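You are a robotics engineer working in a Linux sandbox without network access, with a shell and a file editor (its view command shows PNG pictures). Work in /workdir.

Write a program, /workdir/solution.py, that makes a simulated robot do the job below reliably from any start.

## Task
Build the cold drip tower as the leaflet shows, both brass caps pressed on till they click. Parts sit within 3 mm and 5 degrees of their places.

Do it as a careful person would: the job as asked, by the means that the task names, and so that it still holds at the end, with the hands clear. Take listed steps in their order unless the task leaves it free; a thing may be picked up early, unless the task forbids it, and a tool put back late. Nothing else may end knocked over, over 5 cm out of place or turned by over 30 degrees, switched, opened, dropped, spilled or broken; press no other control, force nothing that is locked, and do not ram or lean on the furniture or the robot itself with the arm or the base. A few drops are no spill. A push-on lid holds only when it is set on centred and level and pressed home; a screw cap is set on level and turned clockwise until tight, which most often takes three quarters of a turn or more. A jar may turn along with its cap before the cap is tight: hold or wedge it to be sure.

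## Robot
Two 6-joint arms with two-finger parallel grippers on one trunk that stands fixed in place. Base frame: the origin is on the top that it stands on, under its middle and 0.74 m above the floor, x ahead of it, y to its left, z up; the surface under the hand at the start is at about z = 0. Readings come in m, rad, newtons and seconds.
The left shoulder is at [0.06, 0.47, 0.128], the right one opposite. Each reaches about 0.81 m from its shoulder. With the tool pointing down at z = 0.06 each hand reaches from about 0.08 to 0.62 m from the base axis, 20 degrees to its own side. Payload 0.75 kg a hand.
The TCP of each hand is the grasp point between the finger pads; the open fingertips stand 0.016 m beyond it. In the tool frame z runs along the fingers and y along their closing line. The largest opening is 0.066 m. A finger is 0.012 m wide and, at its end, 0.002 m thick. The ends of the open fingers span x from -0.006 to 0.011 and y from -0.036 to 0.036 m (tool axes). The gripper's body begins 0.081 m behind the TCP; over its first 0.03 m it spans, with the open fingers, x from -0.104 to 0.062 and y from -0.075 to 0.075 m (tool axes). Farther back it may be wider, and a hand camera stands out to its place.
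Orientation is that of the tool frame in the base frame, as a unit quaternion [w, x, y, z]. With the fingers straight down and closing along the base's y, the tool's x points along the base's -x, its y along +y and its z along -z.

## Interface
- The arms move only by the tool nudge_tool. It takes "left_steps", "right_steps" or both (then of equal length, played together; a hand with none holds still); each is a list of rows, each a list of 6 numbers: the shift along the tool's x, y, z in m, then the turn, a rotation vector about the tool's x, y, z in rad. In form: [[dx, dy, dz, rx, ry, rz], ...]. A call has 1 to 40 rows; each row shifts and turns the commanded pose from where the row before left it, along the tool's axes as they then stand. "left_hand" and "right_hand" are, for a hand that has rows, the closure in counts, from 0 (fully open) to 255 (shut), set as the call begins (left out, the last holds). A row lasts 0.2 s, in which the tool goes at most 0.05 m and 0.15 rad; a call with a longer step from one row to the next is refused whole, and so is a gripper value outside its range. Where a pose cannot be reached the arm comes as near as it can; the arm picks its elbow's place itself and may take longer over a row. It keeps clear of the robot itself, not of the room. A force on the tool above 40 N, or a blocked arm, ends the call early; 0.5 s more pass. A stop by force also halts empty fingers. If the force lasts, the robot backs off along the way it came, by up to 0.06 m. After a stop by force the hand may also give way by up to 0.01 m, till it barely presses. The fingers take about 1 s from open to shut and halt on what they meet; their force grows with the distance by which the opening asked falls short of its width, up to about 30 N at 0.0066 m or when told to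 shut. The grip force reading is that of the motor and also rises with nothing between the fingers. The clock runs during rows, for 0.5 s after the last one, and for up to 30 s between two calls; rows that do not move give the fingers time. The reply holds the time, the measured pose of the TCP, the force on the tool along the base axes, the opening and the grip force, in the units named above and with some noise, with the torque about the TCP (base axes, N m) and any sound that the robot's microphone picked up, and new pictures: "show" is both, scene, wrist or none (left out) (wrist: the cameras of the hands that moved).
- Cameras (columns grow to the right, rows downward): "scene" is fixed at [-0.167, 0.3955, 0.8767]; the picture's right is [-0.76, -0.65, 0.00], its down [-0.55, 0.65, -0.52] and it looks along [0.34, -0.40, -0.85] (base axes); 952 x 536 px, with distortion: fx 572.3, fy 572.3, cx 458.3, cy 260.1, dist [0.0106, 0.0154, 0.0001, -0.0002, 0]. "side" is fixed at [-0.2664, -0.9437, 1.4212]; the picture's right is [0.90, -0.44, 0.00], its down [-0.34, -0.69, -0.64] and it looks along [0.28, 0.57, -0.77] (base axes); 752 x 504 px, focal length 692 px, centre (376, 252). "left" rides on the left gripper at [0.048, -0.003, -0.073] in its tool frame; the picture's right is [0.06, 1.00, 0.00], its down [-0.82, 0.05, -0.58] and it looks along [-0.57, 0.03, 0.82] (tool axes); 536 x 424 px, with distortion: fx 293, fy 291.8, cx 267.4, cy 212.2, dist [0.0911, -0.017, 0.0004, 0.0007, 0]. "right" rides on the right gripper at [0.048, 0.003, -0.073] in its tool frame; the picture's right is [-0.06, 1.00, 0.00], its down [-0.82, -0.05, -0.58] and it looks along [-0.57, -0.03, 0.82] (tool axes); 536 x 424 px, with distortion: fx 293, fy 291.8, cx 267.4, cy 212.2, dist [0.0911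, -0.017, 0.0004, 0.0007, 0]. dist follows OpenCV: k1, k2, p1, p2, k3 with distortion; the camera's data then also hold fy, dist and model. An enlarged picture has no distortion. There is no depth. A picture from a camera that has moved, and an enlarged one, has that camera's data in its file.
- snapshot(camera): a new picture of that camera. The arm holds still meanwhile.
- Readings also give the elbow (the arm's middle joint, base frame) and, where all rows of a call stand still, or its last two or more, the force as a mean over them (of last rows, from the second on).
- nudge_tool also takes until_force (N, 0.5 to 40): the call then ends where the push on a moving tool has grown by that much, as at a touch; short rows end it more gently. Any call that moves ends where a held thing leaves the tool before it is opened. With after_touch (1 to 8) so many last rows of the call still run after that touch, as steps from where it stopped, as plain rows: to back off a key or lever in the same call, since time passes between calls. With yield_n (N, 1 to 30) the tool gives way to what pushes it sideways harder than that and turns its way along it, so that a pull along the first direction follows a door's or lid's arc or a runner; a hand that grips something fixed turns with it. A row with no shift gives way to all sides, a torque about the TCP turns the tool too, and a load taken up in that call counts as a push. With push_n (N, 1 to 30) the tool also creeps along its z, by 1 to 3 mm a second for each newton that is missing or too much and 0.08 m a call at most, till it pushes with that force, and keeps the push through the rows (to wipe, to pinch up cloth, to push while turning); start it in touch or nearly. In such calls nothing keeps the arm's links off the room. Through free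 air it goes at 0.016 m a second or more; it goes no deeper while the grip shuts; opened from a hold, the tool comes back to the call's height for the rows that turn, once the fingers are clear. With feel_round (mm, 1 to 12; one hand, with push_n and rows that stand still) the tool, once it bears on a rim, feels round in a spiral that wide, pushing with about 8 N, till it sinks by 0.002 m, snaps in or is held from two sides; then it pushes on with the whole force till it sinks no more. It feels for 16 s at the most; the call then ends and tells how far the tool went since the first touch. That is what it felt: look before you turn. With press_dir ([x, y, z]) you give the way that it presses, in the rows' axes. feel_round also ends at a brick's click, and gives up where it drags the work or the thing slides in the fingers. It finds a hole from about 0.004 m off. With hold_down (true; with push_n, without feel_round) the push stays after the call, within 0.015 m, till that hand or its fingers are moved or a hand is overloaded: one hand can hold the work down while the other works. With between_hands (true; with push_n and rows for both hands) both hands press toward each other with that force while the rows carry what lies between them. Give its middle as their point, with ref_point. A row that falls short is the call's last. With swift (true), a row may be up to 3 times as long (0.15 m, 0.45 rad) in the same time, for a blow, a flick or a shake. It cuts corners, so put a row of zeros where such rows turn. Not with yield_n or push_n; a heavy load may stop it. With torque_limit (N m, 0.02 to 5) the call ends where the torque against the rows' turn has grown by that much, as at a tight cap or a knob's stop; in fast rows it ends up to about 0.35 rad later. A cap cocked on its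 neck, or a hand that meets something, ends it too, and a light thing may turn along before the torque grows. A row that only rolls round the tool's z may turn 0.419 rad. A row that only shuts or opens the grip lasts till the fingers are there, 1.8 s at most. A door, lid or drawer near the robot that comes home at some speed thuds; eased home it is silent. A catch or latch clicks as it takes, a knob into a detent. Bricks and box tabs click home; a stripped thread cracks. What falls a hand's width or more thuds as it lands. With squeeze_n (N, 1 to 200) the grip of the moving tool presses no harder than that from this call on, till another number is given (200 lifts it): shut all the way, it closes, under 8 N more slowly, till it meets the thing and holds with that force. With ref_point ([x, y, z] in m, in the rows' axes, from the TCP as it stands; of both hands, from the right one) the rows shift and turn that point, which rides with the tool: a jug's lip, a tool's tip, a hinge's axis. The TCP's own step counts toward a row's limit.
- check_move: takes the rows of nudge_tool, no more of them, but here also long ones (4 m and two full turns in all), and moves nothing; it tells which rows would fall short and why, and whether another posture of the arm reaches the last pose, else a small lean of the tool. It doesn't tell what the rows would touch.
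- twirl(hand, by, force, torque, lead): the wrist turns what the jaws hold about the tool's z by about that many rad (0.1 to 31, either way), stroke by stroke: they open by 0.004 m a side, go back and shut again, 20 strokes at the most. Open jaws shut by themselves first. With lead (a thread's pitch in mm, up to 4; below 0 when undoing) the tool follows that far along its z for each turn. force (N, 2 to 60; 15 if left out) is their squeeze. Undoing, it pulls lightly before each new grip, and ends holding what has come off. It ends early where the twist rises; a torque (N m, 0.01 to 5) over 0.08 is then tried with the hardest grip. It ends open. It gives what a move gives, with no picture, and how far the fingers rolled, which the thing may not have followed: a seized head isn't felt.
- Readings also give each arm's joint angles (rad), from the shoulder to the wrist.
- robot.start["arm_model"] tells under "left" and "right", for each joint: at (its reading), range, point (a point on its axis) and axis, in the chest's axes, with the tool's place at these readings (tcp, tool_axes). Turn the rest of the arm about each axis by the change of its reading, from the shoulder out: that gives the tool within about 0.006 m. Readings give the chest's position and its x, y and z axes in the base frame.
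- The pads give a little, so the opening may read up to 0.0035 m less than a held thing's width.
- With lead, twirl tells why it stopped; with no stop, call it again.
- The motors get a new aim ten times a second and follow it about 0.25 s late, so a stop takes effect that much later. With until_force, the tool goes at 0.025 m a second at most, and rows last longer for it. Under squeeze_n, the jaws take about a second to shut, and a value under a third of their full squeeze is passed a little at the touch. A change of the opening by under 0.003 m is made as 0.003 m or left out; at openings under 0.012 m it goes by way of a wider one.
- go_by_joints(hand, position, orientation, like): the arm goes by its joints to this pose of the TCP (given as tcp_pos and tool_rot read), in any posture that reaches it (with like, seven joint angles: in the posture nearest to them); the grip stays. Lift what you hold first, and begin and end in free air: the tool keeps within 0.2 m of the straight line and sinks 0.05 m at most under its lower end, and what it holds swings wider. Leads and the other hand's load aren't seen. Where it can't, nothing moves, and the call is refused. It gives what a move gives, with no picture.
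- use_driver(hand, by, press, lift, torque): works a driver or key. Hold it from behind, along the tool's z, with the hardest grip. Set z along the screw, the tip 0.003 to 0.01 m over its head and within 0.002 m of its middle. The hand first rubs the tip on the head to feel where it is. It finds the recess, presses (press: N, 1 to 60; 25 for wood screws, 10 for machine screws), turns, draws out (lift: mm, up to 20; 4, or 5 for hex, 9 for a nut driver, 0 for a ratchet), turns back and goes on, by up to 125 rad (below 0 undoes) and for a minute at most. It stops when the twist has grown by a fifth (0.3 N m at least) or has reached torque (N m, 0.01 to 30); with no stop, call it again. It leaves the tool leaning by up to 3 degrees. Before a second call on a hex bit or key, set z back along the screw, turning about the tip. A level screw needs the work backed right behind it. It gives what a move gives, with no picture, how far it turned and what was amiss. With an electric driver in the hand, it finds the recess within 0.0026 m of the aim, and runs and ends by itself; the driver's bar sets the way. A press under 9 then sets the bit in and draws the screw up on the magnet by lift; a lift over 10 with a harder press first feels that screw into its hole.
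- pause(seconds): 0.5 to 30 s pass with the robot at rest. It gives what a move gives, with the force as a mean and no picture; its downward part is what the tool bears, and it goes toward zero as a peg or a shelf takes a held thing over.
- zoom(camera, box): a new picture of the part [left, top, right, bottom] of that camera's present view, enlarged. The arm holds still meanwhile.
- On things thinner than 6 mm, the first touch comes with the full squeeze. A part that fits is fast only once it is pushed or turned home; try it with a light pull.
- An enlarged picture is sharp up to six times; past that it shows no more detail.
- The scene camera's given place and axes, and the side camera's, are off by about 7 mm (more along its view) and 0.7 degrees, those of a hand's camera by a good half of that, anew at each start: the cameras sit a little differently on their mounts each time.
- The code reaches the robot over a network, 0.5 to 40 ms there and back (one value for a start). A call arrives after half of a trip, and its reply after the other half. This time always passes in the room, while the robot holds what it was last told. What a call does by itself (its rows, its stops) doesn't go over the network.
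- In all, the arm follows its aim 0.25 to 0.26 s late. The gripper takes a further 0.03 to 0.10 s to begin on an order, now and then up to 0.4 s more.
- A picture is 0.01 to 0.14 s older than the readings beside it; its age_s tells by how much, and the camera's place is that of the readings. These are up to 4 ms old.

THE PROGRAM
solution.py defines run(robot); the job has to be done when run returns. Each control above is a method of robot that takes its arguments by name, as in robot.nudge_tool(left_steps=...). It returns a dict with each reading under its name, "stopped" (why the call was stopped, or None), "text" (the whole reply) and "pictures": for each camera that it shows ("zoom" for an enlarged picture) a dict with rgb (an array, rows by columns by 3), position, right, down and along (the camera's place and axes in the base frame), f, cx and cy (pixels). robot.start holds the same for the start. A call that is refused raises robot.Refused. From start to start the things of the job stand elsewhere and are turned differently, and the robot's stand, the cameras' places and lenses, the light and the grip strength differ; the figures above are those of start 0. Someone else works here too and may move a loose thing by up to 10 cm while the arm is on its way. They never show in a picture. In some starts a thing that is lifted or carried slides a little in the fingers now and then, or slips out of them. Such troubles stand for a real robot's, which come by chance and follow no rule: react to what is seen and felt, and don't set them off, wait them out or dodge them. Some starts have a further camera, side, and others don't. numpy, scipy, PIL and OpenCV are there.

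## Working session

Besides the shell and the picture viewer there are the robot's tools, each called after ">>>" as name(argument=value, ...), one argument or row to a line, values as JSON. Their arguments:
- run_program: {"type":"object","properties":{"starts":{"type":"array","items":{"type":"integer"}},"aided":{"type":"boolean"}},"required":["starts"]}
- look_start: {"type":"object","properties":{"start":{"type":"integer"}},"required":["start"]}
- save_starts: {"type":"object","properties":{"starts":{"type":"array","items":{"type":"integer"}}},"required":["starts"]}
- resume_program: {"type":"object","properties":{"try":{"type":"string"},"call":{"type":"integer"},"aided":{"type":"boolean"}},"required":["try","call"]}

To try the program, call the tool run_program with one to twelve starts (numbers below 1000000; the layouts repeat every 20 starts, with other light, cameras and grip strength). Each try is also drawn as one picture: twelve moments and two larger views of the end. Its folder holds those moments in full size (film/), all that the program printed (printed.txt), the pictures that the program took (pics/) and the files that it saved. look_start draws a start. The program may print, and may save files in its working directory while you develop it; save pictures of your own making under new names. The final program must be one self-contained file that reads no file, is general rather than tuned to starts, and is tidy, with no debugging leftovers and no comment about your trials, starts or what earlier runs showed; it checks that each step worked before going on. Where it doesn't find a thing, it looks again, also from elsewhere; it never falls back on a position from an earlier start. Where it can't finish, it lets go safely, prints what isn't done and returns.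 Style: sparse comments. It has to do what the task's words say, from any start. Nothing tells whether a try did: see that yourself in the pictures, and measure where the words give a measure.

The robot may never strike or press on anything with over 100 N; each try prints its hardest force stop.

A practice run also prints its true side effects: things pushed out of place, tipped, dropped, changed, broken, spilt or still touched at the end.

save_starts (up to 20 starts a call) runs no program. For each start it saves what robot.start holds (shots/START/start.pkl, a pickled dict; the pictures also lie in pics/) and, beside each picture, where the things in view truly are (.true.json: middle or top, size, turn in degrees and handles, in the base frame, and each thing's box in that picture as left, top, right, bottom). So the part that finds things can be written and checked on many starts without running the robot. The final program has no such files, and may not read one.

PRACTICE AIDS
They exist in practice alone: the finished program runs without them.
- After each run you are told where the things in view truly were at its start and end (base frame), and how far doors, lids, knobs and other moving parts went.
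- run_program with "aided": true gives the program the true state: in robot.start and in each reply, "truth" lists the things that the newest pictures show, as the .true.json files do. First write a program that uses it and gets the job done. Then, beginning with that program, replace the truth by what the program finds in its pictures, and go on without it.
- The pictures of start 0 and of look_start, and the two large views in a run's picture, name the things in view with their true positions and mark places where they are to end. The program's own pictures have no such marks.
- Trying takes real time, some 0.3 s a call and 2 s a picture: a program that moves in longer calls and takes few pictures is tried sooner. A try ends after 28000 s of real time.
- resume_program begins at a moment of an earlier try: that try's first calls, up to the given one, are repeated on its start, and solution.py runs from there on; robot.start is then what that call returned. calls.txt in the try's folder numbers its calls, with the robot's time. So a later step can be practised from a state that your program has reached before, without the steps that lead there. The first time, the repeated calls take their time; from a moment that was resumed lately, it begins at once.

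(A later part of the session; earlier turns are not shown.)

```bash
cd /workdir; cat dev/m1.py dev/m5.py
```

```text
"""Builds the cold drip tower with two arms, guided by the hand cameras."""
import contextlib
import functools
import itertools
import operator
import re

import cv2
import numpy as np
from scipy.sparse.csgraph import dijkstra
from scipy.spatial.transform import Rotation

MM = 1e-3
UP = np.array([0.0, 0.0, 1.0])
norm = np.linalg.norm
first = operator.itemgetter(0)


# Poses

def rot(v):
    return Rotation.from_rotvec(v).as_matrix()


def rotvec(R):
    return Rotation.from_matrix(R).as_rotvec()


def about(axis, angle):
    """Rotations about a coordinate axis, for an array of angles."""
    i, j = (axis + 1) % 3, (axis + 2) % 3
    R = np.zeros(np.shape(angle) + (3, 3))
    R[..., axis, axis] = 1
    R[..., i, i] = R[..., j, j] = np.cos(angle)
    R[..., j, i] = np.sin(angle)
    R[..., i, j] = -np.sin(angle)
    return R


def pose(p=(0, 0, 0), R=np.eye(3)):
    T = np.zeros(max(np.shape(p)[:-1], np.shape(R)[:-2], key=len) + (4, 4))
    T[..., :3, :3], T[..., :3, 3], T[..., 3, 3] = R, p, 1
    return T


def inv(T):
    R = np.swapaxes(T[..., :3, :3], -1, -2)
    return pose(-(R @ T[..., :3, 3:])[..., 0], R)


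def apply(T, X):
    if np.ndim(X) == 1:
        return T[..., :3, :3] @ X + T[..., :3, 3]
    return X @ np.swapaxes(T[..., :3, :3], -1, -2) + T[..., None, :3, 3]


def twist(v):
    v = np.asarray(v, float)
    return pose(v[..., :3], rot(v[..., 3:]))


def untwist(T):
    return np.concatenate([T[..., :3, 3], rotvec(T[..., :3, :3])], -1)


def adjoint(T):
    (x, y, z), R, A = T[:3, 3], T[:3, :3], np.zeros((6, 6))
    A[:3, :3] = A[3:, 3:] = R
    A[:3, 3:] = np.array([[0, -z, y], [z, 0, -x], [-y, x, 0]]) @ R
    return A


def shifted(T, d):
    return pose(T[..., :3, 3] + d, T[..., :3, :3])


def grid(*axes):
    return np.stack(np.meshgrid(*axes, indexing='ij'), -1).reshape(-1, len(axes))


def pointing(p, heading, tilt):
    """Tool pose with the fingers down, leaning towards the heading by tilt."""
    return pose(p, about(2, heading) @ about(1, np.pi - np.asarray(tilt)))


# Arm kinematics; side is -1 for the left arm and 1 for the right

SIDE = {'left': -1, 'right': 1}
UPPER, FORE, HAND = np.array([0.0596, 0, 0.3]), 0.3, 0.1997
AXES = (2, 1, 1, 2, 1, 2)


def shoulder(side):
    return np.array([0.06, -0.47 * side, 0.128])


def flange(side):
    return pose([0, 0, HAND], rot([0, -0.0008, 0.0008 * side]))


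def links(side, q):
    """Frames of the six joints and of the tool."""
    offsets = (shoulder(side), (0, 0, 0), UPPER, (0, 0, FORE), (0, 0, 0), (0, 0, 0))
    T, frames = np.eye(4), []
    for j, (axis, offset) in enumerate(zip(AXES, offsets)):
        T = T @ pose(offset, about(axis, q[..., j] * (side if axis == 2 else 1)))
        frames.append(T)
    return frames + [T @ flange(side)]


def forward(side, q):
    return links(side, q)[-1]


def inverse(side, T):
    """Joint angles for tool poses; NaN where they are out of reach."""
    T = T @ inv(flange(side))
    w = T[..., :3, 3] - shoulder(side)
    heading, a = np.arctan2(w[..., 1], w[..., 0]), norm(UPPER)
    c = ((w * w).sum(-1) - a * a - FORE ** 2) / (2 * a * FORE)
    bend, crook = np.arccos(np.where(abs(c) <= 1, c, np.nan)), np.arctan2(UPPER[0], UPPER[2])
    lift = np.arctan2(norm(w[..., :2], axis=-1), w[..., 2]) - np.arctan2(FORE * np.sin(bend), a + FORE * c) - crook
    M = np.swapaxes(about(2, heading) @ about(1, lift + bend + crook), -1, -2) @ T[..., :3, :3]
    return np.stack([side * heading, lift, bend + crook, side * np.arctan2(M[..., 1, 2], M[..., 0, 2]),
                     np.arccos(np.clip(M[..., 2, 2], -1, 1)), side * np.arctan2(M[..., 2, 1], -M[..., 2, 0])], -1)


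def jacobian(side, q):
    """Shift and turn of the tool, in base axes, for each joint."""
    frames = links(side, q)
    axes = np.array([F[:3, a] * (side if a == 2 else 1) for F, a in zip(frames, AXES)])
    levers = frames[-1][:3, 3] - np.array([F[:3, 3] for F in frames[:6]])
    return np.vstack([np.cross(axes, levers).T, axes.T])


def gap(A, B):
    """Shift and turn from pose A to pose B, in base axes."""
    return np.r_[B[:3, 3] - A[:3, 3], rotvec(B[:3, :3] @ A[:3, :3].T)]


def read_joints(hand, reply):
    """Joint angles that best agree with the rounded readings."""
    q = np.delete(np.array(reply[hand + '_joint angles']), 2)
    T = pose(reply[hand + '_tcp_pos'], Rotation.from_quat(np.roll(reply[hand + '_tool_rot'], -1)).as_matrix())
    w = np.repeat([12.0, 1.0], 3)
    J = jacobian(SIDE[hand], q) * w[:, None]
    return q + np.linalg.solve(J.T @ J + np.eye(6), J.T @ (gap(forward(SIDE[hand], q), T) * w))


# Moving and looking

FAINT = {'carafe': 0.17, 'glass': 0.22}


class Trouble(Exception):
    pass


class Arm:
    """An arm's readings and its commanded joint angles, which lead them by sag and friction."""

    def __init__(self, hand):
        self.hand, self.side = hand, SIDE[hand]
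        self.q = self.aim = self.opening = self.load = None
        self.way, self.bias = np.zeros(6), np.zeros((2, 6))

    def lag(self, q, way):
        r = norm((links(self.side, q)[4][:3, 3] - shoulder(self.side))[:2])
        sag = np.array([0, -0.055 * r, -0.005, 0, -0.002, 0])
        friction = np.array([0.002, 0.006 + 0.03 * r, 0.009, 0.002, 0.004, 0.003])
        return sag + way * friction + (1 + way) / 2 * self.bias[0] + (1 - way) / 2 * self.bias[1]

    def aims(self, path):
        result, last = [], self.q
        for q in path:
            moving = abs(q - last) > [0.0005, 0.0008, 0.0008, 0.002, 0.002, 0.004]
            self.way, last = np.where(moving, np.sign(q - last), self.way), np.where(moving, q, last)
            result.append(q + self.lag(q, self.way))
        return result

    def learn(self, goal):
        self.bias += np.array([self.way >= 0, self.way <= 0]) * 0.5 * np.clip(goal - self.q, -0.015, 0.015)

    def rows(self, aims):
        """Rows that lead through these aims, none of them too long."""
        poses = forward(self.side, np.array([self.aim] + list(aims)))
        self.aim, rows = aims[-1], []
        for row in untwist(inv(poses[:-1]) @ poses[1:]):
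            n = int(max(norm(row[:3]) / 0.048, norm(row[3:]) / 0.145)) + 1
            parts = twist(np.outer(np.arange(n + 1) / n, row))
            rows += untwist(inv(parts[:-1]) @ parts[1:]).tolist()
        return rows


def eased(count):
    t = np.arange(1, count + 1)[:, None] / count
    return t - 0.4 * np.sin(2 * np.pi * t) / (2 * np.pi)


def swing(side, nodes):
    """Postures, a row apart, that lead through the nodes."""
    path = []
    for a, b in zip(nodes, nodes[1:]):
        poses = forward(side, np.linspace(a, b, 11))
        steps = untwist(inv(poses[:-1]) @ poses[1:])
        count = 10 * max(norm(steps[:, :3], axis=1).max() / 0.03, norm(steps[:, 3:], axis=1).max() / 0.1)
        path += list(a + (b - a) * eased(int(count) + 1))
    return path


def other(hand):
    return 'left' if hand == 'right' else 'right'


def jaws(hand, opening):
    if opening is None:
        return {}
    return {hand + '_hand': int(np.interp(opening / MM, [0, 10, 19, 35, 50, 66], [255, 220, 180, 120, 60, 0]))}


class Rig(Planner):
    def __init__(self, robot):
        super().__init__()
        self.robot, self.arms = robot, {hand: Arm(hand) for hand in SIDE}
        self.clicked, self.seen = False, []
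        self.read(robot.start)
        for hand in SIDE:
            self.relax(hand)

    def read(self, reply):
        self.reply = reply
        for hand, arm in self.arms.items():
            q = read_joints(hand, reply)
            keep = 1 if arm.q is None else np.exp(-norm(q - arm.q) / 0.5)
            self.loosen(hand, LOCAL * (1 - keep ** 2), keep)
            arm.q, arm.opening = q, reply[hand + '_width']

    def relax(self, hand):
        """Makes the command agree with where the arm is."""
        arm = self.arms[hand]
        arm.aim, arm.way, T = arm.q, np.zeros(6), forward(arm.side, arm.q)
        turn = np.roll(Rotation.from_matrix(T[:3, :3]).as_quat(), 1)
        with contextlib.suppress(self.robot.Refused):
            self.read(self.robot.go_by_joints(hand=hand, position=T[:3, 3].tolist(), orientation=turn.tolist(),
                                              like=list(self.reply[hand + '_joint angles'])))

    def send(self, rows, rest=1, **options):
        """Plays the rows of one or both hands; raises Trouble if they are cut short."""
        count = max(len(r) for r in rows.values()) + rest
        rows = {hand: r + [[0.0] * 6] * (count - len(r)) for hand, r in rows.items()}
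        for k in range(0, count, 40):
            self.read(self.robot.nudge_tool(**{hand + '_steps': r[k:k + 40] for hand, r in rows.items()}, **options))
            self.clicked |= re.search('heard:.*(snap|click)', self.reply['text']) is not None
            if self.reply['stopped'] or 'out of reach' in self.reply['text']:
                why = self.reply['stopped'] or 'out of reach'
                for hand in rows:
                    self.relax(hand)
                raise Trouble(f'the move was cut short: {why}')

    def follow(self, paths, learn=True, **options):
        self.send({hand: self.arms[hand].rows(self.arms[hand].aims(path)) for hand, path in paths.items()}, **options)
        for hand in paths if learn else ():
            self.arms[hand].learn(paths[hand][-1])

    def tcp(self, hand):
        return self.tool(hand, self.arms[hand].q)

    def glide(self, hand, T, stride=8 * MM, **options):
        """Moves the tool along a straight line."""
        start = self.tcp(hand)
        move = untwist(inv(start) @ T)
        count = int(max(norm(move[:3]) / stride, norm(move[3:]) / 0.05)) + 1
        path = self.solve(hand, start @ twist(eased(count) * move))
        if not (abs(np.diff(np.r_[[self.arms[hand].q], path], axis=0)) < 0.5).all():
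            raise Trouble('a straight move is out of reach')
        self.follow({hand: path}, **options)

    def bulk(self, hand, q=None):
        """The balls of an arm that the other one has to avoid."""
        arm = self.arms[hand]
        middles, radii = self.balls(hand, arm.q if q is None else q, arm.opening, self.cargo(hand))
        keep = (radii > 0.01) | (np.arange(len(radii)) % 7 == 0)
        return (middles[..., keep, :].reshape(-1, 3),
                np.resize(np.maximum(radii[keep], 0.01), middles[..., keep, 0].size))

    def cargo(self, hand):
        load = self.arms[hand].load
        return load and (load, self.where(load))

    def travel(self, hand, goals, opening=None, oust=True):
        """Moves to the first of these postures; the other arm makes way for all of them if it has to."""
        arm, mate, goals = self.arms[hand], other(hand), np.reshape(goals, (-1, 6))
        for k in range(6):
            (middles, radii), (places, sizes) = self.bulk(hand, goals), self.bulk(mate)
            if oust and (k == 2 or (norm(middles[:, None] - places, axis=-1) - radii[:, None] - sizes).min() < 8 * MM):
                self.travel(mate, rest_posture(mate), oust=False)
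                oust = False
            width = arm.opening if opening is None else opening
            nodes = self.route(hand, arm.q, goals[0], width, self.cargo(hand), self.bulk(mate))
            if nodes is not None:
                return self.follow({hand: swing(arm.side, nodes)}, **jaws(hand, opening))
        raise Trouble(f'the {hand} arm finds no free way')

    def grip(self, hand, opening):
        self.send({hand: []}, rest=2 if opening else 5, **jaws(hand, opening))

    def snap(self, hands, keys=None):
        stance = {hand: Stance(arm.q, arm.opening, keys[hand] if keys else hand) for hand, arm in self.arms.items()}
        return [View(hand, self.robot.snapshot(camera=hand)['pictures'][hand], stance) for hand in hands]

    def look(self, hands, doubts=()):
        """Takes pictures and updates all that is known. Doubts are things and how far they may have moved."""
        views = self.snap(hands)
        for view in views:
            self.cover(view)
        for thing in self.things:
            if thing.parent in SIDE:
                self.loosen(thing, spread(0.15, 0.3))
            elif thing.kind in GRIPS:
                self.loosen(thing, spread(0.04, [0.03, 0.03, 0]))
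            elif thing.kind in ('base', 'board'):
                self.loosen(thing, spread([0.15, 0.15, 0], [0, 0, 0.05]))
        steady = [t for t in self.things if t not in dict(doubts)]
        self.shake(self.sights(views, steady, 8), self.P, tries=60)
        if doubts:
            self.fit(views, steady, STAGES[:2])
        for thing, cov in doubts:
            self.recheck(thing, views, cov)
        P, self.seen = self.fit(views, self.things)
        self.accept(P)
        return views

    def recheck(self, thing, views, cov):
        """Searches round a thing's place, and far along each of its axes, and takes a clearly better one."""
        sights = self.sights(views, [thing])
        for sight in sights:
            sight.A = np.eye(6)
        here = search(sights, spread(0.4, 0.4), self.rng, tries=40)[1]
        ranges = [cov] + [cov / 9 + spread(13 * axis, 0) for axis in np.eye(3)]
        move, rating = max((search(sights, P, self.rng, tries=300, rounds=6) for P in ranges), key=lambda f: f[1])
        if rating > 1.12 * here + 0.015:
            self.set(thing, thing.origin @ twist(self.x[self.span[thing]]) @ twist(move), cov / 4, thing.parent)

    def present(self, *things, least=0.3):
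        """Whether the last pictures bore out enough of these things' outlines, as far as they were in view."""
        sights = [s for s in self.seen if s.thing in things]
        return sum(len(s.X) * (s.support - FAINT.get(s.thing.kind, least)) for s in sights) >= 0
```

>>> run_program(
  starts=[136,137,138,139,141,142,143,144,145,146,147,148],
)

```text
start 136: the program ran to its end; ended at 687 s after 462 calls; force stops 0; side effects: none; picture: runs/041_start136/film.png
truly, at the start (base frame, m): drip tower base middle [0.306, -0.084, 0.017], turned 179.0 degrees; long dark post middle [0.368, 0.33, 0.064], turned -90.0 degrees; short pale post middle [0.368, -0.31, 0.057], turned -90.0 degrees; wooden deck middle [0.436, 0.265, 0.015], turned -90.0 degrees; long dark post middle [0.368, 0.27, 0.064], turned -90.0 degrees; short pale post middle [0.368, -0.37, 0.057], turned -90.0 degrees; wooden deck middle [0.462, -0.38, 0.015], turned -60.0 degrees; glass carafe middle [0.379, 0.124, 0.04], turned -32.0 degrees; white carafe lid middle [0.226, 0.141, 0.017], turned -125.0 degrees; amber coffee chamber middle [0.293, 0.325, 0.037], turned -90.0 degrees; filter plunger middle [0.293, 0.245, 0.037], turned -90.0 degrees; black chamber lid middle [0.189, 0.285, 0.013], turned -53.0 degrees; blue water glass middle [0.141, -0.044, 0.03], turned -47.0 degrees; drip needle middle [0.295, -0.394, 0.051], turned 167.0 degrees; blue lid middle [0.268, -0.33, 0.017], turned -90.0 degrees; brass cap middle [0.371, 0.236, 0.021], turned -87.0 degrees
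truly, at the end (base frame, m): drip tower base middle [0.306, -0.084, 0.017], turned 179.0 degrees; long dark post middle [0.378, -0.085, 0.074], turned -101.0 degrees; short pale post middle [0.234, -0.083, 0.161], turned -42.0 degrees; wooden deck middle [0.306, -0.085, 0.189], turned -2.0 degrees; long dark post middle [0.234, -0.083, 0.074], turned -117.0 degrees; short pale post middle [0.378, -0.086, 0.161], turned -60.0 degrees; wooden deck middle [0.306, -0.084, 0.109], turned 179.0 degrees; glass carafe middle [0.307, -0.084, 0.044], turned -45.0 degrees; white carafe lid middle [0.307, -0.084, 0.075], turned -151.0 degrees; amber coffee chamber middle [0.306, -0.084, 0.129], turned -89.0 degrees; filter plunger middle [0.306, -0.084, 0.145], turned -75.0 degrees; black chamber lid middle [0.306, -0.084, 0.157], turned 53.0 degrees; blue water glass middle [0.306, -0.086, 0.212], turned -14.0 degrees; drip needle middle [0.305, -0.085, 0.219], turned 159.0 degrees; blue lid middle [0.306, -0.085, 0.243], turned -141.0 degrees; brass cap middle [0.234, -0.083, 0.205], turned -101.0 degrees
The tower is built and both caps have clicked.

start 137: the program ran to its end; ended at 885 s after 575 calls; force stops 0; side effects: none; picture: runs/041_start137/film.png
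truly, at the start (base frame, m): drip tower base middle [0.304, -0.001, 0.017], turned -31.0 degrees; long dark post middle [0.368, 0.33, 0.064], turned -90.0 degrees; short pale post middle [0.368, -0.31, 0.057], turned -90.0 degrees; wooden deck middle [0.436, 0.265, 0.015], turned -90.0 degrees; long dark post middle [0.368, 0.27, 0.064], turned -90.0 degrees; short pale post middle [0.368, -0.37, 0.057], turned -90.0 degrees; wooden deck middle [0.436, -0.305, 0.015], turned -90.0 degrees; glass carafe middle [0.363, 0.17, 0.04], turned -90.0 degrees; white carafe lid middle [0.282, 0.167, 0.017], turned -92.0 degrees; amber coffee chamber middle [0.293, 0.325, 0.037], turned -90.0 degrees; filter plunger middle [0.293, 0.245, 0.037], turned -90.0 degrees; black chamber lid middle [0.178, 0.217, 0.007], turned -95.0 degrees; blue water glass middle [0.158, -0.157, 0.03], turned 66.0 degrees; drip needle middle [0.329, -0.205, 0.051], turned 126.0 degrees; blue lid middle [0.268, -0.33, 0.017], turned -90.0 degrees; brass cap middle [0.447, 0.117, 0.021], turned 103.0 degrees
truly, at the end (base frame, m): drip tower base middle [0.304, -0.001, 0.017], turned -31.0 degrees; long dark post middle [0.366, -0.039, 0.074], turned -104.0 degrees; short pale post middle [0.243, 0.036, 0.161], turned -13.0 degrees; wooden deck middle [0.305, -0.001, 0.189], turned -32.0 degrees; long dark post middle [0.243, 0.036, 0.074], turned -128.0 degrees; short pale post middle [0.366, -0.039, 0.161], turned -56.0 degrees; wooden deck middle [0.304, -0.002, 0.109], turned 149.0 degrees; glass carafe middle [0.305, -0.001, 0.044], turned -109.0 degrees; white carafe lid middle [0.305, -0.001, 0.075], turned -92.0 degrees; amber coffee chamber middle [0.304, -0.001, 0.129], turned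 -120.0 degrees; filter plunger middle [0.305, -0.002, 0.145], turned -75.0 degrees; black chamber lid middle [0.304, -0.002, 0.157], turned 19.0 degrees; blue water glass middle [0.305, 0.0, 0.212], turned 7.0 degrees; drip needle middle [0.305, 0.0, 0.219], turned 110.0 degrees; blue lid middle [0.305, 0.0, 0.243], turned -120.0 degrees; brass cap middle [0.243, 0.036, 0.205], turned 48.0 degrees
glass: the move was cut short: stopped in row 7 (right hand): the held thing left the tool; the commanded pose is now the measured one
needle: the move was cut short: stopped in row 5 (right hand): the held thing left the tool; the commanded pose is now the measured one
blue lid: the move was cut short: stopped in row 11 (right hand): the held thing left the tool; the commanded pose is now the measured one
blue lid: the blue lid is not where it was
The tower is built and both caps have clicked.

start 138: the program ran to its end; ended at 690 s after 467 calls; force stops 0; side effects: none; picture: runs/041_start138/film.png
truly, at the start (base frame, m): drip tower base middle [0.296, 0.0, 0.017], turned 6.0 degrees; long dark post middle [0.368, 0.38, 0.064], turned -90.0 degrees; short pale post middle [0.369, -0.25, 0.057], turned -89.0 degrees; wooden deck middle [0.436, 0.315, 0.015], turned -90.0 degrees; long dark post middle [0.368, 0.32, 0.064], turned -90.0 degrees; short pale post middle [0.37, -0.31, 0.057], turned -89.0 degrees; wooden deck middle [0.479, -0.325, 0.014], turned -123.0 degrees; glass carafe middle [0.363, 0.22, 0.04], turned -90.0 degrees; white carafe lid middle [0.269, 0.179, 0.017], turned -53.0 degrees; amber coffee chamber middle [0.293, 0.375, 0.037], turned -90.0 degrees; filter plunger middle [0.293, 0.295, 0.037], turned -90.0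 degrees; black chamber lid middle [0.182, 0.347, 0.009], turned 55.0 degrees; blue water glass middle [0.136, 0.021, 0.03], turned -161.0 degrees; drip needle middle [0.327, -0.137, 0.051], turned 114.0 degrees; blue lid middle [0.294, -0.343, 0.017], turned -133.0 degrees; brass cap middle [0.423, 0.167, 0.021], turned 90.0 degrees
truly, at the end (base frame, m): drip tower base middle [0.296, 0.0, 0.017], turned 6.0 degrees; long dark post middle [0.367, 0.008, 0.074], turned -121.0 degrees; short pale post middle [0.224, -0.008, 0.161], turned -41.0 degrees; wooden deck middle [0.296, 0.0, 0.109], turned 6.0 degrees; long dark post middle [0.225, -0.008, 0.074], turned -167.0 degrees; short pale post middle [0.367, 0.008, 0.161], turned -95.0 degrees; wooden deck middle [0.296, 0.0, 0.189], turned -174.0 degrees; glass carafe middle [0.295, 0.0, 0.044], turned -121.0 degrees; white carafe lid middle [0.295, 0.0, 0.075], turned -86.0 degrees; amber coffee chamber middle [0.295, 0.0, 0.129], turned -128.0 degrees; filter plunger middle [0.295, 0.001, 0.145], turned -83.0 degrees; black chamber lid middle [0.295, 0.0, 0.157], turned 172.0 degrees; blue water glass middle [0.295, 0.001, 0.212], turned 133.0 degrees; drip needle middle [0.296, 0.001, 0.219], turned 92.0 degrees; blue lid middle [0.295, 0.001, 0.243], turned -30.0 degrees; brass cap middle [0.367, 0.008, 0.205], turned 34.0 degrees
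glass: the glass is not where it was
The tower is built and both caps have clicked.

start 139: the program ran to its end; ended at 630 s after 440 calls; force stops 0; side effects: none; picture: runs/041_start139/film.png
truly, at the start (base frame, m): drip tower base middle [0.333, -0.022, 0.017], turned 107.0 degrees; long dark post middle [0.368, 0.33, 0.064], turned -90.0 degrees; short pale post middle [0.368, -0.31, 0.057], turned -90.0 degrees; wooden deck middle [0.436, 0.265, 0.015], turned -90.0 degrees; long dark post middle [0.368, 0.27, 0.064], turned -90.0 degrees; short pale post middle [0.368, -0.37, 0.057], turned -90.0 degrees; wooden deck middle [0.436, -0.305, 0.015], turned -90.0 degrees; glass carafe middle [0.363, 0.17, 0.04], turned -90.0 degrees; white carafe lid middle [0.147, 0.238, 0.007], turned 167.0 degrees; amber coffee chamber middle [0.293, 0.325, 0.037], turned -90.0 degrees; filter plunger middle [0.293, 0.245, 0.037], turned -90.0 degrees; black chamber lid middle [0.197, 0.324, 0.015], turned 122.0 degrees; blue water glass middle [0.184, -0.096, 0.03], turned 173.0 degrees; drip needle middle [0.281, -0.41, 0.041], turned 179.0 degrees; blue lid middle [0.331, -0.205, 0.017], turned 171.0 degrees; brass cap middle [0.306, 0.167, 0.021], turned 108.0 degrees
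truly, at the end (base frame, m): drip tower base middle [0.333, -0.022, 0.017], turned 107.0 degrees; long dark post middle [0.313, 0.048, 0.074], turned -134.0 degrees; short pale post middle [0.314, 0.048, 0.161], turned -32.0 degrees; wooden deck middle [0.334, -0.021, 0.109], turned -74.0 degrees; long dark post middle [0.354, -0.091, 0.074], turned -140.0 degrees; short pale post middle [0.354, -0.091, 0.161], turned -59.0 degrees; wooden deck middle [0.334, -0.022, 0.189], turned -74.0 degrees; glass carafe middle [0.333, -0.023, 0.044], turned -100.0 degrees; white carafe lid middle [0.334, -0.023, 0.075], turned -128.0 degrees; amber coffee chamber middle [0.334, -0.021, 0.129], turned -131.0 degrees; filter plunger middle [0.334, -0.022, 0.145], turned -146.0 degrees; black chamber lid middle [0.333, -0.022, 0.157], turned -95.0 degrees; blue water glass middle [0.334, -0.022, 0.212], turned 131.0 degrees; drip needle middle [0.334, -0.021, 0.219], turned -67.0 degrees; blue lid middle [0.334, -0.022, 0.243], turned 139.0 degrees; brass cap middle [0.314, 0.048, 0.205], turned 61.0 degrees
The tower is built and both caps have clicked.

start 141: the program ran to its end; ended at 670 s after 459 calls; force stops 0; side effects: none; picture: runs/041_start141/film.png
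truly, at the start (base frame, m): drip tower base middle [0.245, -0.008, 0.017], turned -149.0 degrees; long dark post middle [0.368, 0.33, 0.064], turned -90.0 degrees; short pale post middle [0.368, -0.31, 0.057], turned -90.0 degrees; wooden deck middle [0.436, 0.265, 0.015], turned -90.0 degrees; long dark post middle [0.368, 0.27, 0.064], turned -90.0 degrees; short pale post middle [0.368, -0.37, 0.057], turned -90.0 degrees; wooden deck middle [0.469, -0.4, 0.014], turned 115.0 degrees; glass carafe middle [0.363, 0.17, 0.04], turned -90.0 degrees; white carafe lid middle [0.147, 0.3, 0.007], turned -120.0 degrees; amber coffee chamber middle [0.288, 0.36, 0.037], turned -81.0 degrees; filter plunger middle [0.293, 0.245, 0.037], turned -90.0 degrees; black chamber lid middle [0.272, 0.18, 0.017], turned 151.0 degrees; blue water glass middle [0.268, -0.22, 0.04], turned -90.0 degrees; drip needle middle [0.353, -0.413, 0.041], turned -75.0 degrees; blue lid middle [0.285, -0.391, 0.017], turned 138.0 degrees; brass cap middle [0.397, 0.098, 0.01], turned -3.0 degrees
truly, at the end (base frame, m): drip tower base middle [0.245, -0.008, 0.017], turned -149.0 degrees; long dark post middle [0.184, -0.045, 0.074], turned -176.0 degrees; short pale post middle [0.307, 0.03, 0.161], turned -75.0 degrees; wooden deck middle [0.245, -0.008, 0.109], turned -149.0 degrees; long dark post middle [0.307, 0.03, 0.074], turned -101.0 degrees; short pale post middle [0.185, -0.045, 0.161], turned -42.0 degrees; wooden deck middle [0.246, -0.007, 0.189], turned -149.0 degrees; glass carafe middle [0.245, -0.008, 0.044], turned -131.0 degrees; white carafe lid middle [0.246, -0.009, 0.075], turned -35.0 degrees; amber coffee chamber middle [0.244, -0.008, 0.129], turned -137.0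 degrees; filter plunger middle [0.245, -0.008, 0.145], turned -109.0 degrees; black chamber lid middle [0.245, -0.008, 0.157], turned 129.0 degrees; blue water glass middle [0.245, -0.007, 0.212], turned -104.0 degrees; drip needle middle [0.245, -0.007, 0.219], turned -33.0 degrees; blue lid middle [0.245, -0.007, 0.243], turned 89.0 degrees; brass cap middle [0.185, -0.045, 0.205], turned -27.0 degrees
The tower is built and both caps have clicked.

start 142: the program ran to its end; ended at 657 s after 440 calls; force stops 0; side effects: none; picture: runs/041_start142/film.png
truly, at the start (base frame, m): drip tower base middle [0.234, -0.057, 0.017], turned 147.0 degrees; long dark post middle [0.368, 0.28, 0.064], turned -90.0 degrees; short pale post middle [0.368, -0.36, 0.057], turned -90.0 degrees; wooden deck middle [0.436, 0.215, 0.015], turned -90.0 degrees; long dark post middle [0.368, 0.22, 0.064], turned -90.0 degrees; short pale post middle [0.368, -0.42, 0.057], turned -90.0 degrees; wooden deck middle [0.436, -0.355, 0.015], turned -90.0 degrees; glass carafe middle [0.363, 0.12, 0.04], turned -90.0 degrees; white carafe lid middle [0.229, 0.103, 0.017], turned 13.0 degrees; amber coffee chamber middle [0.257, 0.371, 0.024], turned -4.0 degrees; filter plunger middle [0.293, 0.195, 0.037], turned -90.0 degrees; black chamber lid middle [0.144, 0.214, 0.007], turned 154.0 degrees; blue water glass middle [0.147, -0.211, 0.03], turned -31.0 degrees; drip needle middle [0.384, -0.21, 0.051], turned -134.0 degrees; blue lid middle [0.302, -0.444, 0.017], turned 1.0 degrees; brass cap middle [0.381, 0.04, 0.01], turned 7.0 degrees
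truly, at the end (base frame, m): drip tower base middle [0.234, -0.057, 0.017], turned 147.0 degrees; long dark post middle [0.294, -0.096, 0.074], turned -154.0 degrees; short pale post middle [0.173, -0.017, 0.161], turned 26.0 degrees; wooden deck middle [0.234, -0.057, 0.109], turned -33.0 degrees; long dark post middle [0.173, -0.018, 0.074], turned 177.0 degrees; short pale post middle [0.295, -0.096, 0.161], turned -48.0 degrees; wooden deck middle [0.234, -0.057, 0.189], turned -33.0 degrees; glass carafe middle [0.234, -0.057, 0.044], turned -140.0 degrees; white carafe lid middle [0.233, -0.057, 0.075], turned 0.0 degrees; amber coffee chamber middle [0.233, -0.057, 0.129], turned 141.0 degrees; filter plunger middle [0.234, -0.057, 0.145], turned -159.0 degrees; black chamber lid middle [0.233, -0.057, 0.157], turned -155.0 degrees; blue water glass middle [0.234, -0.057, 0.212], turned -53.0 degrees; drip needle middle [0.234, -0.057, 0.219], turned -86.0 degrees; blue lid middle [0.235, -0.057, 0.243], turned 134.0 degrees; brass cap middle [0.295, -0.096, 0.205], turned 29.0 degrees
The tower is built and both caps have clicked.

start 143: the program ran to its end; ended at 659 s after 439 calls; force stops 0; side effects: none; picture: runs/041_start143/film.png
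truly, at the start (base frame, m): drip tower base middle [0.338, -0.024, 0.017], turned -44.0 degrees; long dark post middle [0.368, 0.33, 0.064], turned -90.0 degrees; short pale post middle [0.368, -0.31, 0.057], turned -90.0 degrees; wooden deck middle [0.436, 0.265, 0.015], turned -90.0 degrees; long dark post middle [0.368, 0.27, 0.064], turned -90.0 degrees; short pale post middle [0.368, -0.37, 0.057], turned -90.0 degrees; wooden deck middle [0.474, -0.383, 0.014], turned -60.0 degrees; glass carafe middle [0.337, 0.146, 0.04], turned 26.0 degrees; white carafe lid middle [0.253, 0.17, 0.017], turned -90.0 degrees; amber coffee chamber middle [0.303, 0.43, 0.024], turned 1.0 degrees; filter plunger middle [0.293, 0.245, 0.037], turned -90.0 degrees; black chamber lid middle [0.182, 0.236, 0.009], turned -118.0 degrees; blue water glass middle [0.163, -0.144, 0.03], turned 116.0 degrees; drip needle middle [0.261, -0.411, 0.041], turned -54.0 degrees; blue lid middle [0.296, -0.224, 0.017], turned -118.0 degrees; brass cap middle [0.436, 0.142, 0.021], turned -90.0 degrees
truly, at the end (base frame, m): drip tower base middle [0.338, -0.024, 0.017], turned -44.0 degrees; long dark post middle [0.389, -0.074, 0.074], turned -90.0 degrees; short pale post middle [0.39, -0.074, 0.161], turned -56.0 degrees; wooden deck middle [0.338, -0.024, 0.189], turned -44.0 degrees; long dark post middle [0.287, 0.027, 0.074], turned -125.0 degrees; short pale post middle [0.287, 0.027, 0.161], turned -32.0 degrees; wooden deck middle [0.337, -0.023, 0.109], turned 136.0 degrees; glass carafe middle [0.338, -0.025, 0.044], turned 14.0 degrees; white carafe lid middle [0.338, -0.024, 0.075], turned -117.0 degrees; amber coffee chamber middle [0.338, -0.023, 0.129], turned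 141.0 degrees; filter plunger middle [0.337, -0.023, 0.145], turned -134.0 degrees; black chamber lid middle [0.339, -0.023, 0.157], turned -1.0 degrees; blue water glass middle [0.338, -0.024, 0.212], turned 56.0 degrees; drip needle middle [0.338, -0.024, 0.219], turned 67.0 degrees; blue lid middle [0.338, -0.024, 0.243], turned -72.0 degrees; brass cap middle [0.287, 0.027, 0.205], turned -139.0 degrees
The tower is built and both caps have clicked.

start 144: the program ran to its end; ended at 661 s after 447 calls; force stops 0; side effects: none; picture: runs/041_start144/film.png
truly, at the start (base frame, m): drip tower base middle [0.266, 0.039, 0.017], turned 141.0 degrees; long dark post middle [0.368, 0.38, 0.064], turned -90.0 degrees; short pale post middle [0.368, -0.26, 0.057], turned -90.0 degrees; wooden deck middle [0.436, 0.315, 0.015], turned -90.0 degrees; long dark post middle [0.368, 0.32, 0.064], turned -90.0 degrees; short pale post middle [0.368, -0.32, 0.057], turned -90.0 degrees; wooden deck middle [0.436, -0.255, 0.015], turned -90.0 degrees; glass carafe middle [0.365, 0.198, 0.04], turned -90.0 degrees; white carafe lid middle [0.141, 0.263, 0.007], turned 105.0 degrees; amber coffee chamber middle [0.267, 0.481, 0.024], turned 174.0 degrees; filter plunger middle [0.297, 0.34, 0.037], turned 67.0 degrees; black chamber lid middle [0.224, 0.276, 0.017], turned -117.0 degrees; blue water glass middle [0.268, -0.126, 0.04], turned 170.0 degrees; drip needle middle [0.316, -0.19, 0.051], turned 104.0 degrees; blue lid middle [0.293, -0.278, 0.017], turned -7.0 degrees; brass cap middle [0.305, 0.232, 0.021], turned 73.0 degrees
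truly, at the end (base frame, m): drip tower base middle [0.266, 0.039, 0.017], turned 141.0 degrees; long dark post middle [0.322, -0.007, 0.074], turned -134.0 degrees; short pale post middle [0.211, 0.084, 0.161], turned 17.0 degrees; wooden deck middle [0.266, 0.038, 0.189], turned -39.0 degrees; long dark post middle [0.21, 0.084, 0.074], turned -150.0 degrees; short pale post middle [0.322, -0.007, 0.161], turned -66.0 degrees; wooden deck middle [0.267, 0.038, 0.109], turned 141.0 degrees; glass carafe middle [0.266, 0.039, 0.044], turned -120.0 degrees; white carafe lid middle [0.266, 0.038, 0.075], turned -177.0 degrees; amber coffee chamber middle [0.267, 0.037, 0.129], turned -22.0 degrees; filter plunger middle [0.267, 0.037, 0.145], turned 29.0 degrees; black chamber lid middle [0.268, 0.038, 0.157], turned -99.0 degrees; blue water glass middle [0.267, 0.039, 0.212], turned 155.0 degrees; drip needle middle [0.267, 0.039, 0.219], turned 163.0 degrees; blue lid middle [0.267, 0.039, 0.243], turned 75.0 degrees; brass cap middle [0.322, -0.007, 0.205], turned 15.0 degrees
The tower is built and both caps have clicked.

start 145: the program ran to its end; ended at 663 s after 440 calls; force stops 0; side effects: none; picture: runs/041_start145/film.png
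truly, at the start (base frame, m): drip tower base middle [0.305, -0.037, 0.017], turned 89.0 degrees; long dark post middle [0.368, 0.33, 0.064], turned -90.0 degrees; short pale post middle [0.368, -0.31, 0.057], turned -90.0 degrees; wooden deck middle [0.436, 0.265, 0.015], turned -90.0 degrees; long dark post middle [0.368, 0.27, 0.064], turned -90.0 degrees; short pale post middle [0.368, -0.37, 0.057], turned -90.0 degrees; wooden deck middle [0.48, -0.399, 0.011], turned 60.0 degrees; glass carafe middle [0.363, 0.17, 0.04], turned -90.0 degrees; white carafe lid middle [0.258, 0.132, 0.017], turned 47.0 degrees; amber coffee chamber middle [0.228, 0.431, 0.024], turned 0.0 degrees; filter plunger middle [0.308, 0.312, 0.037], turned -25.0 degrees; black chamber lid middle [0.183, 0.304, 0.009], turned -45.0 degrees; blue water glass middle [0.173, -0.142, 0.03], turned -64.0 degrees; drip needle middle [0.337, -0.232, 0.051], turned -11.0 degrees; blue lid middle [0.263, -0.404, 0.017], turned 134.0 degrees; brass cap middle [0.436, 0.142, 0.021], turned -90.0 degrees
truly, at the end (base frame, m): drip tower base middle [0.305, -0.037, 0.017], turned 89.0 degrees; long dark post middle [0.304, -0.109, 0.074], turned -156.0 degrees; short pale post middle [0.304, -0.108, 0.161], turned -66.0 degrees; wooden deck middle [0.306, -0.036, 0.109], turned -91.0 degrees; long dark post middle [0.306, 0.035, 0.074], turned -120.0 degrees; short pale post middle [0.306, 0.034, 0.161], turned -17.0 degrees; wooden deck middle [0.305, -0.037, 0.189], turned 89.0 degrees; glass carafe middle [0.305, -0.038, 0.044], turned -105.0 degrees; white carafe lid middle [0.305, -0.038, 0.075], turned 24.0 degrees; amber coffee chamber middle [0.306, -0.037, 0.129], turned -147.0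 degrees; filter plunger middle [0.307, -0.037, 0.145], turned -93.0 degrees; black chamber lid middle [0.307, -0.037, 0.157], turned 77.0 degrees; blue water glass middle [0.306, -0.037, 0.212], turned -122.0 degrees; drip needle middle [0.306, -0.037, 0.219], turned 31.0 degrees; blue lid middle [0.305, -0.037, 0.243], turned -97.0 degrees; brass cap middle [0.306, 0.034, 0.205], turned -140.0 degrees
The tower is built and both caps have clicked.

start 146: the program ran to its end; ended at 708 s after 471 calls; force stops 0; side effects: none; picture: runs/041_start146/film.png
truly, at the start (base frame, m): drip tower base middle [0.256, -0.118, 0.017], turned -169.0 degrees; long dark post middle [0.368, 0.23, 0.064], turned -90.0 degrees; short pale post middle [0.368, -0.41, 0.057], turned -90.0 degrees; wooden deck middle [0.436, 0.165, 0.015], turned -90.0 degrees; long dark post middle [0.368, 0.17, 0.064], turned -90.0 degrees; short pale post middle [0.368, -0.47, 0.057], turned -90.0 degrees; wooden deck middle [0.436, -0.405, 0.015], turned -90.0 degrees; glass carafe middle [0.363, 0.07, 0.04], turned -90.0 degrees; white carafe lid middle [0.279, 0.065, 0.017], turned -46.0 degrees; amber coffee chamber middle [0.302, 0.257, 0.037], turned 22.0 degrees; filter plunger middle [0.304, 0.157, 0.037], turned 34.0 degrees; black chamber lid middle [0.182, 0.229, 0.009], turned 30.0 degrees; blue water glass middle [0.156, -0.241, 0.03], turned 61.0 degrees; drip needle middle [0.331, -0.373, 0.051], turned -93.0 degrees; blue lid middle [0.271, -0.408, 0.017], turned 82.0 degrees; brass cap middle [0.45, -0.003, 0.01], turned -4.0 degrees
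truly, at the end (base frame, m): drip tower base middle [0.256, -0.118, 0.017], turned -169.0 degrees; long dark post middle [0.185, -0.132, 0.074], turned 149.0 degrees; short pale post middle [0.185, -0.131, 0.161], turned -11.0 degrees; wooden deck middle [0.256, -0.118, 0.189], turned 11.0 degrees; long dark post middle [0.327, -0.104, 0.074], turned -137.0 degrees; short pale post middle [0.327, -0.104, 0.161], turned -35.0 degrees; wooden deck middle [0.256, -0.118, 0.109], turned -169.0 degrees; glass carafe middle [0.255, -0.119, 0.044], turned -170.0 degrees; white carafe lid middle [0.256, -0.118, 0.075], turned -34.0 degrees; amber coffee chamber middle [0.257, -0.118, 0.129], turned -69.0 degrees; filter plunger middle [0.257, -0.117, 0.145], turned 32.0 degrees; black chamber lid middle [0.257, -0.118, 0.157], turned 123.0 degrees; blue water glass middle [0.256, -0.118, 0.212], turned 3.0 degrees; drip needle middle [0.256, -0.118, 0.219], turned -80.0 degrees; blue lid middle [0.256, -0.118, 0.243], turned 33.0 degrees; brass cap middle [0.185, -0.131, 0.205], turned 119.0 degrees
The tower is built and both caps have clicked.

start 147: the program ran to its end; ended at 1957 s after 1104 calls; force stops 0; side effects: none; picture: runs/041_start147/film.png
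truly, at the start (base frame, m): drip tower base middle [0.298, -0.017, 0.017], turned 143.0 degrees; long dark post middle [0.368, 0.33, 0.064], turned -90.0 degrees; short pale post middle [0.368, -0.31, 0.057], turned -90.0 degrees; wooden deck middle [0.427, 0.346, 0.015], turned 91.0 degrees; long dark post middle [0.368, 0.27, 0.064], turned -90.0 degrees; short pale post middle [0.368, -0.37, 0.057], turned -90.0 degrees; wooden deck middle [0.436, -0.305, 0.015], turned -90.0 degrees; glass carafe middle [0.325, 0.155, 0.04], turned 25.0 degrees; white carafe lid middle [0.234, 0.179, 0.017], turned 115.0 degrees; amber coffee chamber middle [0.293, 0.325, 0.037], turned -90.0 degrees; filter plunger middle [0.31, 0.259, 0.037], turned 57.0 degrees; black chamber lid middle [0.204, 0.311, 0.017], turned 116.0 degrees; blue water glass middle [0.271, -0.197, 0.04], turned 139.0 degrees; drip needle middle [0.397, -0.158, 0.051], turned 27.0 degrees; blue lid middle [0.286, -0.379, 0.017], turned 11.0 degrees; brass cap middle [0.436, 0.142, 0.021], turned -90.0 degrees
truly, at the end (base frame, m): drip tower base middle [0.298, -0.017, 0.017], turned 143.0 degrees; long dark post middle [0.361, -0.053, 0.075], turned -115.0 degrees; short pale post middle [0.454, 0.059, 0.047], turned -25.0 degrees; wooden deck middle [0.387, 0.093, 0.03], turned 139.0 degrees; long dark post middle [0.245, 0.032, 0.075], turned -133.0 degrees; short pale post middle [0.346, 0.153, 0.057], turned -49.0 degrees; wooden deck middle [0.307, -0.005, 0.11], turned 143.0 degrees; glass carafe middle [0.298, -0.018, 0.044], turned 13.0 degrees; white carafe lid middle [0.298, -0.017, 0.075], turned 135.0 degrees; amber coffee chamber middle [0.31, -0.002, 0.129], turned -126.0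 degrees; filter plunger middle [0.312, 0.001, 0.145], turned 68.0 degrees; black chamber lid middle [0.313, 0.002, 0.157], turned -173.0 degrees; blue water glass middle [0.281, -0.196, 0.04], turned 13.0 degrees; drip needle middle [0.397, -0.158, 0.051], turned 27.0 degrees; blue lid middle [0.286, -0.379, 0.017], turned 11.0 degrees; brass cap middle [0.434, 0.04, 0.012], turned 4.0 degrees
cap: the move was cut short: stopped in row 7 (left hand): the held thing left the tool; the commanded pose is now the measured one
cap: the cap is not where it was
glass: the tower is not where it was
glass: the tower is not where it was
glass: the tower is not where it was
glass: the tower is not where it was
glass: the tower is not where it was
glass: the tower is not where it was
glass: the tower is not where it was
glass: the tower is not where it was
glass: the tower is not where it was
glass: the tower is not where it was
glass: the tower is not where it was
glass: the tower is not where it was
glass: the tower is not where it was
glass: the tower is not where it was
Not in place: deck, chamber, plunger, black lid, pale post, pale post, deck, cap, cap, glass, needle, blue lid

start 148: the program ran to its end; ended at 695 s after 471 calls; force stops 0; side effects: none; picture: runs/041_start148/film.png
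truly, at the start (base frame, m): drip tower base middle [0.249, 0.031, 0.017], turned -42.0 degrees; long dark post middle [0.318, 0.38, 0.064], turned -90.0 degrees; short pale post middle [0.318, -0.26, 0.057], turned -90.0 degrees; wooden deck middle [0.407, 0.375, 0.015], turned -107.0 degrees; long dark post middle [0.318, 0.32, 0.064], turned -90.0 degrees; short pale post middle [0.318, -0.32, 0.057], turned -90.0 degrees; wooden deck middle [0.415, -0.336, 0.014], turned -91.0 degrees; glass carafe middle [0.287, 0.222, 0.04], turned -168.0 degrees; white carafe lid middle [0.174, 0.274, 0.017], turned 59.0 degrees; amber coffee chamber middle [0.221, 0.479, 0.024], turned 1.0 degrees; filter plunger middle [0.243, 0.295, 0.037], turned -90.0 degrees; black chamber lid middle [0.101, 0.263, 0.007], turned -82.0 degrees; blue water glass middle [0.214, -0.128, 0.04], turned 31.0 degrees; drip needle middle [0.376, -0.113, 0.051], turned -55.0 degrees; blue lid middle [0.254, -0.261, 0.017], turned 75.0 degrees; brass cap middle [0.364, 0.212, 0.021], turned -95.0 degrees
truly, at the end (base frame, m): drip tower base middle [0.249, 0.031, 0.017], turned -42.0 degrees; long dark post middle [0.302, -0.017, 0.074], turned -143.0 degrees; short pale post middle [0.302, -0.017, 0.161], turned -79.0 degrees; wooden deck middle [0.249, 0.031, 0.189], turned -42.0 degrees; long dark post middle [0.195, 0.08, 0.074], turned -164.0 degrees; short pale post middle [0.195, 0.079, 0.161], turned 33.0 degrees; wooden deck middle [0.248, 0.031, 0.109], turned -42.0 degrees; glass carafe middle [0.249, 0.031, 0.044], turned 167.0 degrees; white carafe lid middle [0.249, 0.03, 0.075], turned 115.0 degrees; amber coffee chamber middle [0.248, 0.031, 0.129], turned -149.0 degrees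; filter plunger middle [0.248, 0.031, 0.145], turned -105.0 degrees; black chamber lid middle [0.248, 0.031, 0.157], turned 31.0 degrees; blue water glass middle [0.248, 0.032, 0.212], turned -1.0 degrees; drip needle middle [0.248, 0.033, 0.219], turned -62.0 degrees; blue lid middle [0.248, 0.032, 0.243], turned 55.0 degrees; brass cap middle [0.302, -0.017, 0.205], turned -164.0 degrees
deck: the move was cut short: stopped in row 7 (left hand): the held thing left the tool; the commanded pose is now the measured one
The tower is built and both caps have clicked.
```

View /workdir/runs/041_start147/film.png

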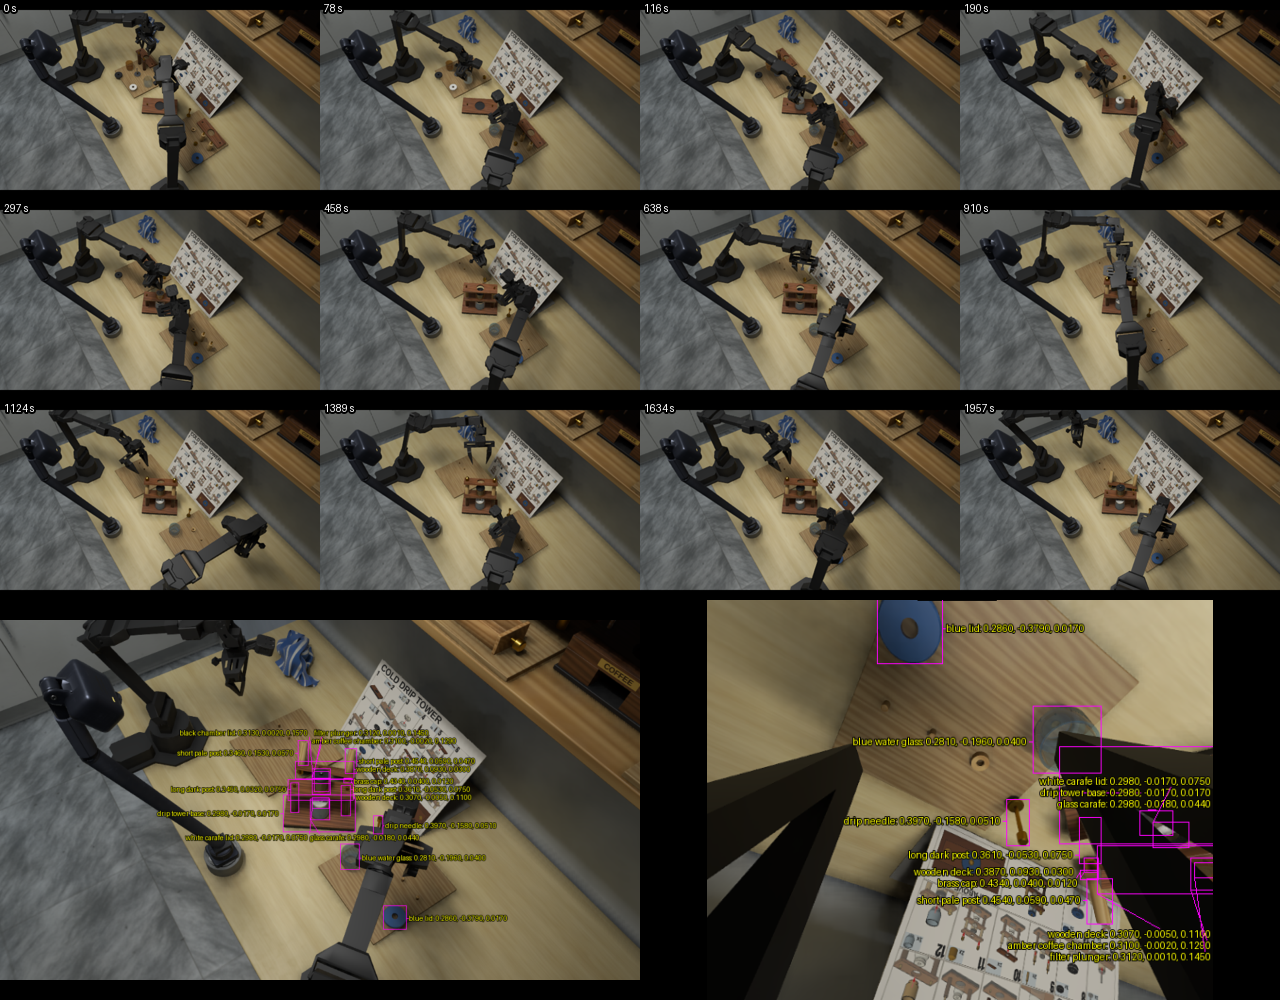

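```bash
cd /workdir/runs/041_start147; ls; ls film; wc -l calls.txt; grep -n -iE "left the tool|heard|thud|snap|click" calls.txt | grep -v snapshot | cut -c1-220 | head -30; sed -n 1,5p calls.txt | cut -c1-250; ls pics | wc -l
```

```text
calls.txt
film
film.png
pics
printed.txt
solution.py
00_0s.png
01_78s.png
02_116s.png
03_190s.png
04_297s.png
05_458s.png
06_638s.png
07_910s.png
08_1124s.png
09_1389s.png
10_1634s.png
11_1957s.png
1104 calls.txt
1 0.8 s go_by_joints
2 1.6 s go_by_joints
3 5.7 s nudge_tool
4 5.8 s snapshot
5 5.9 s snapshot
864
```

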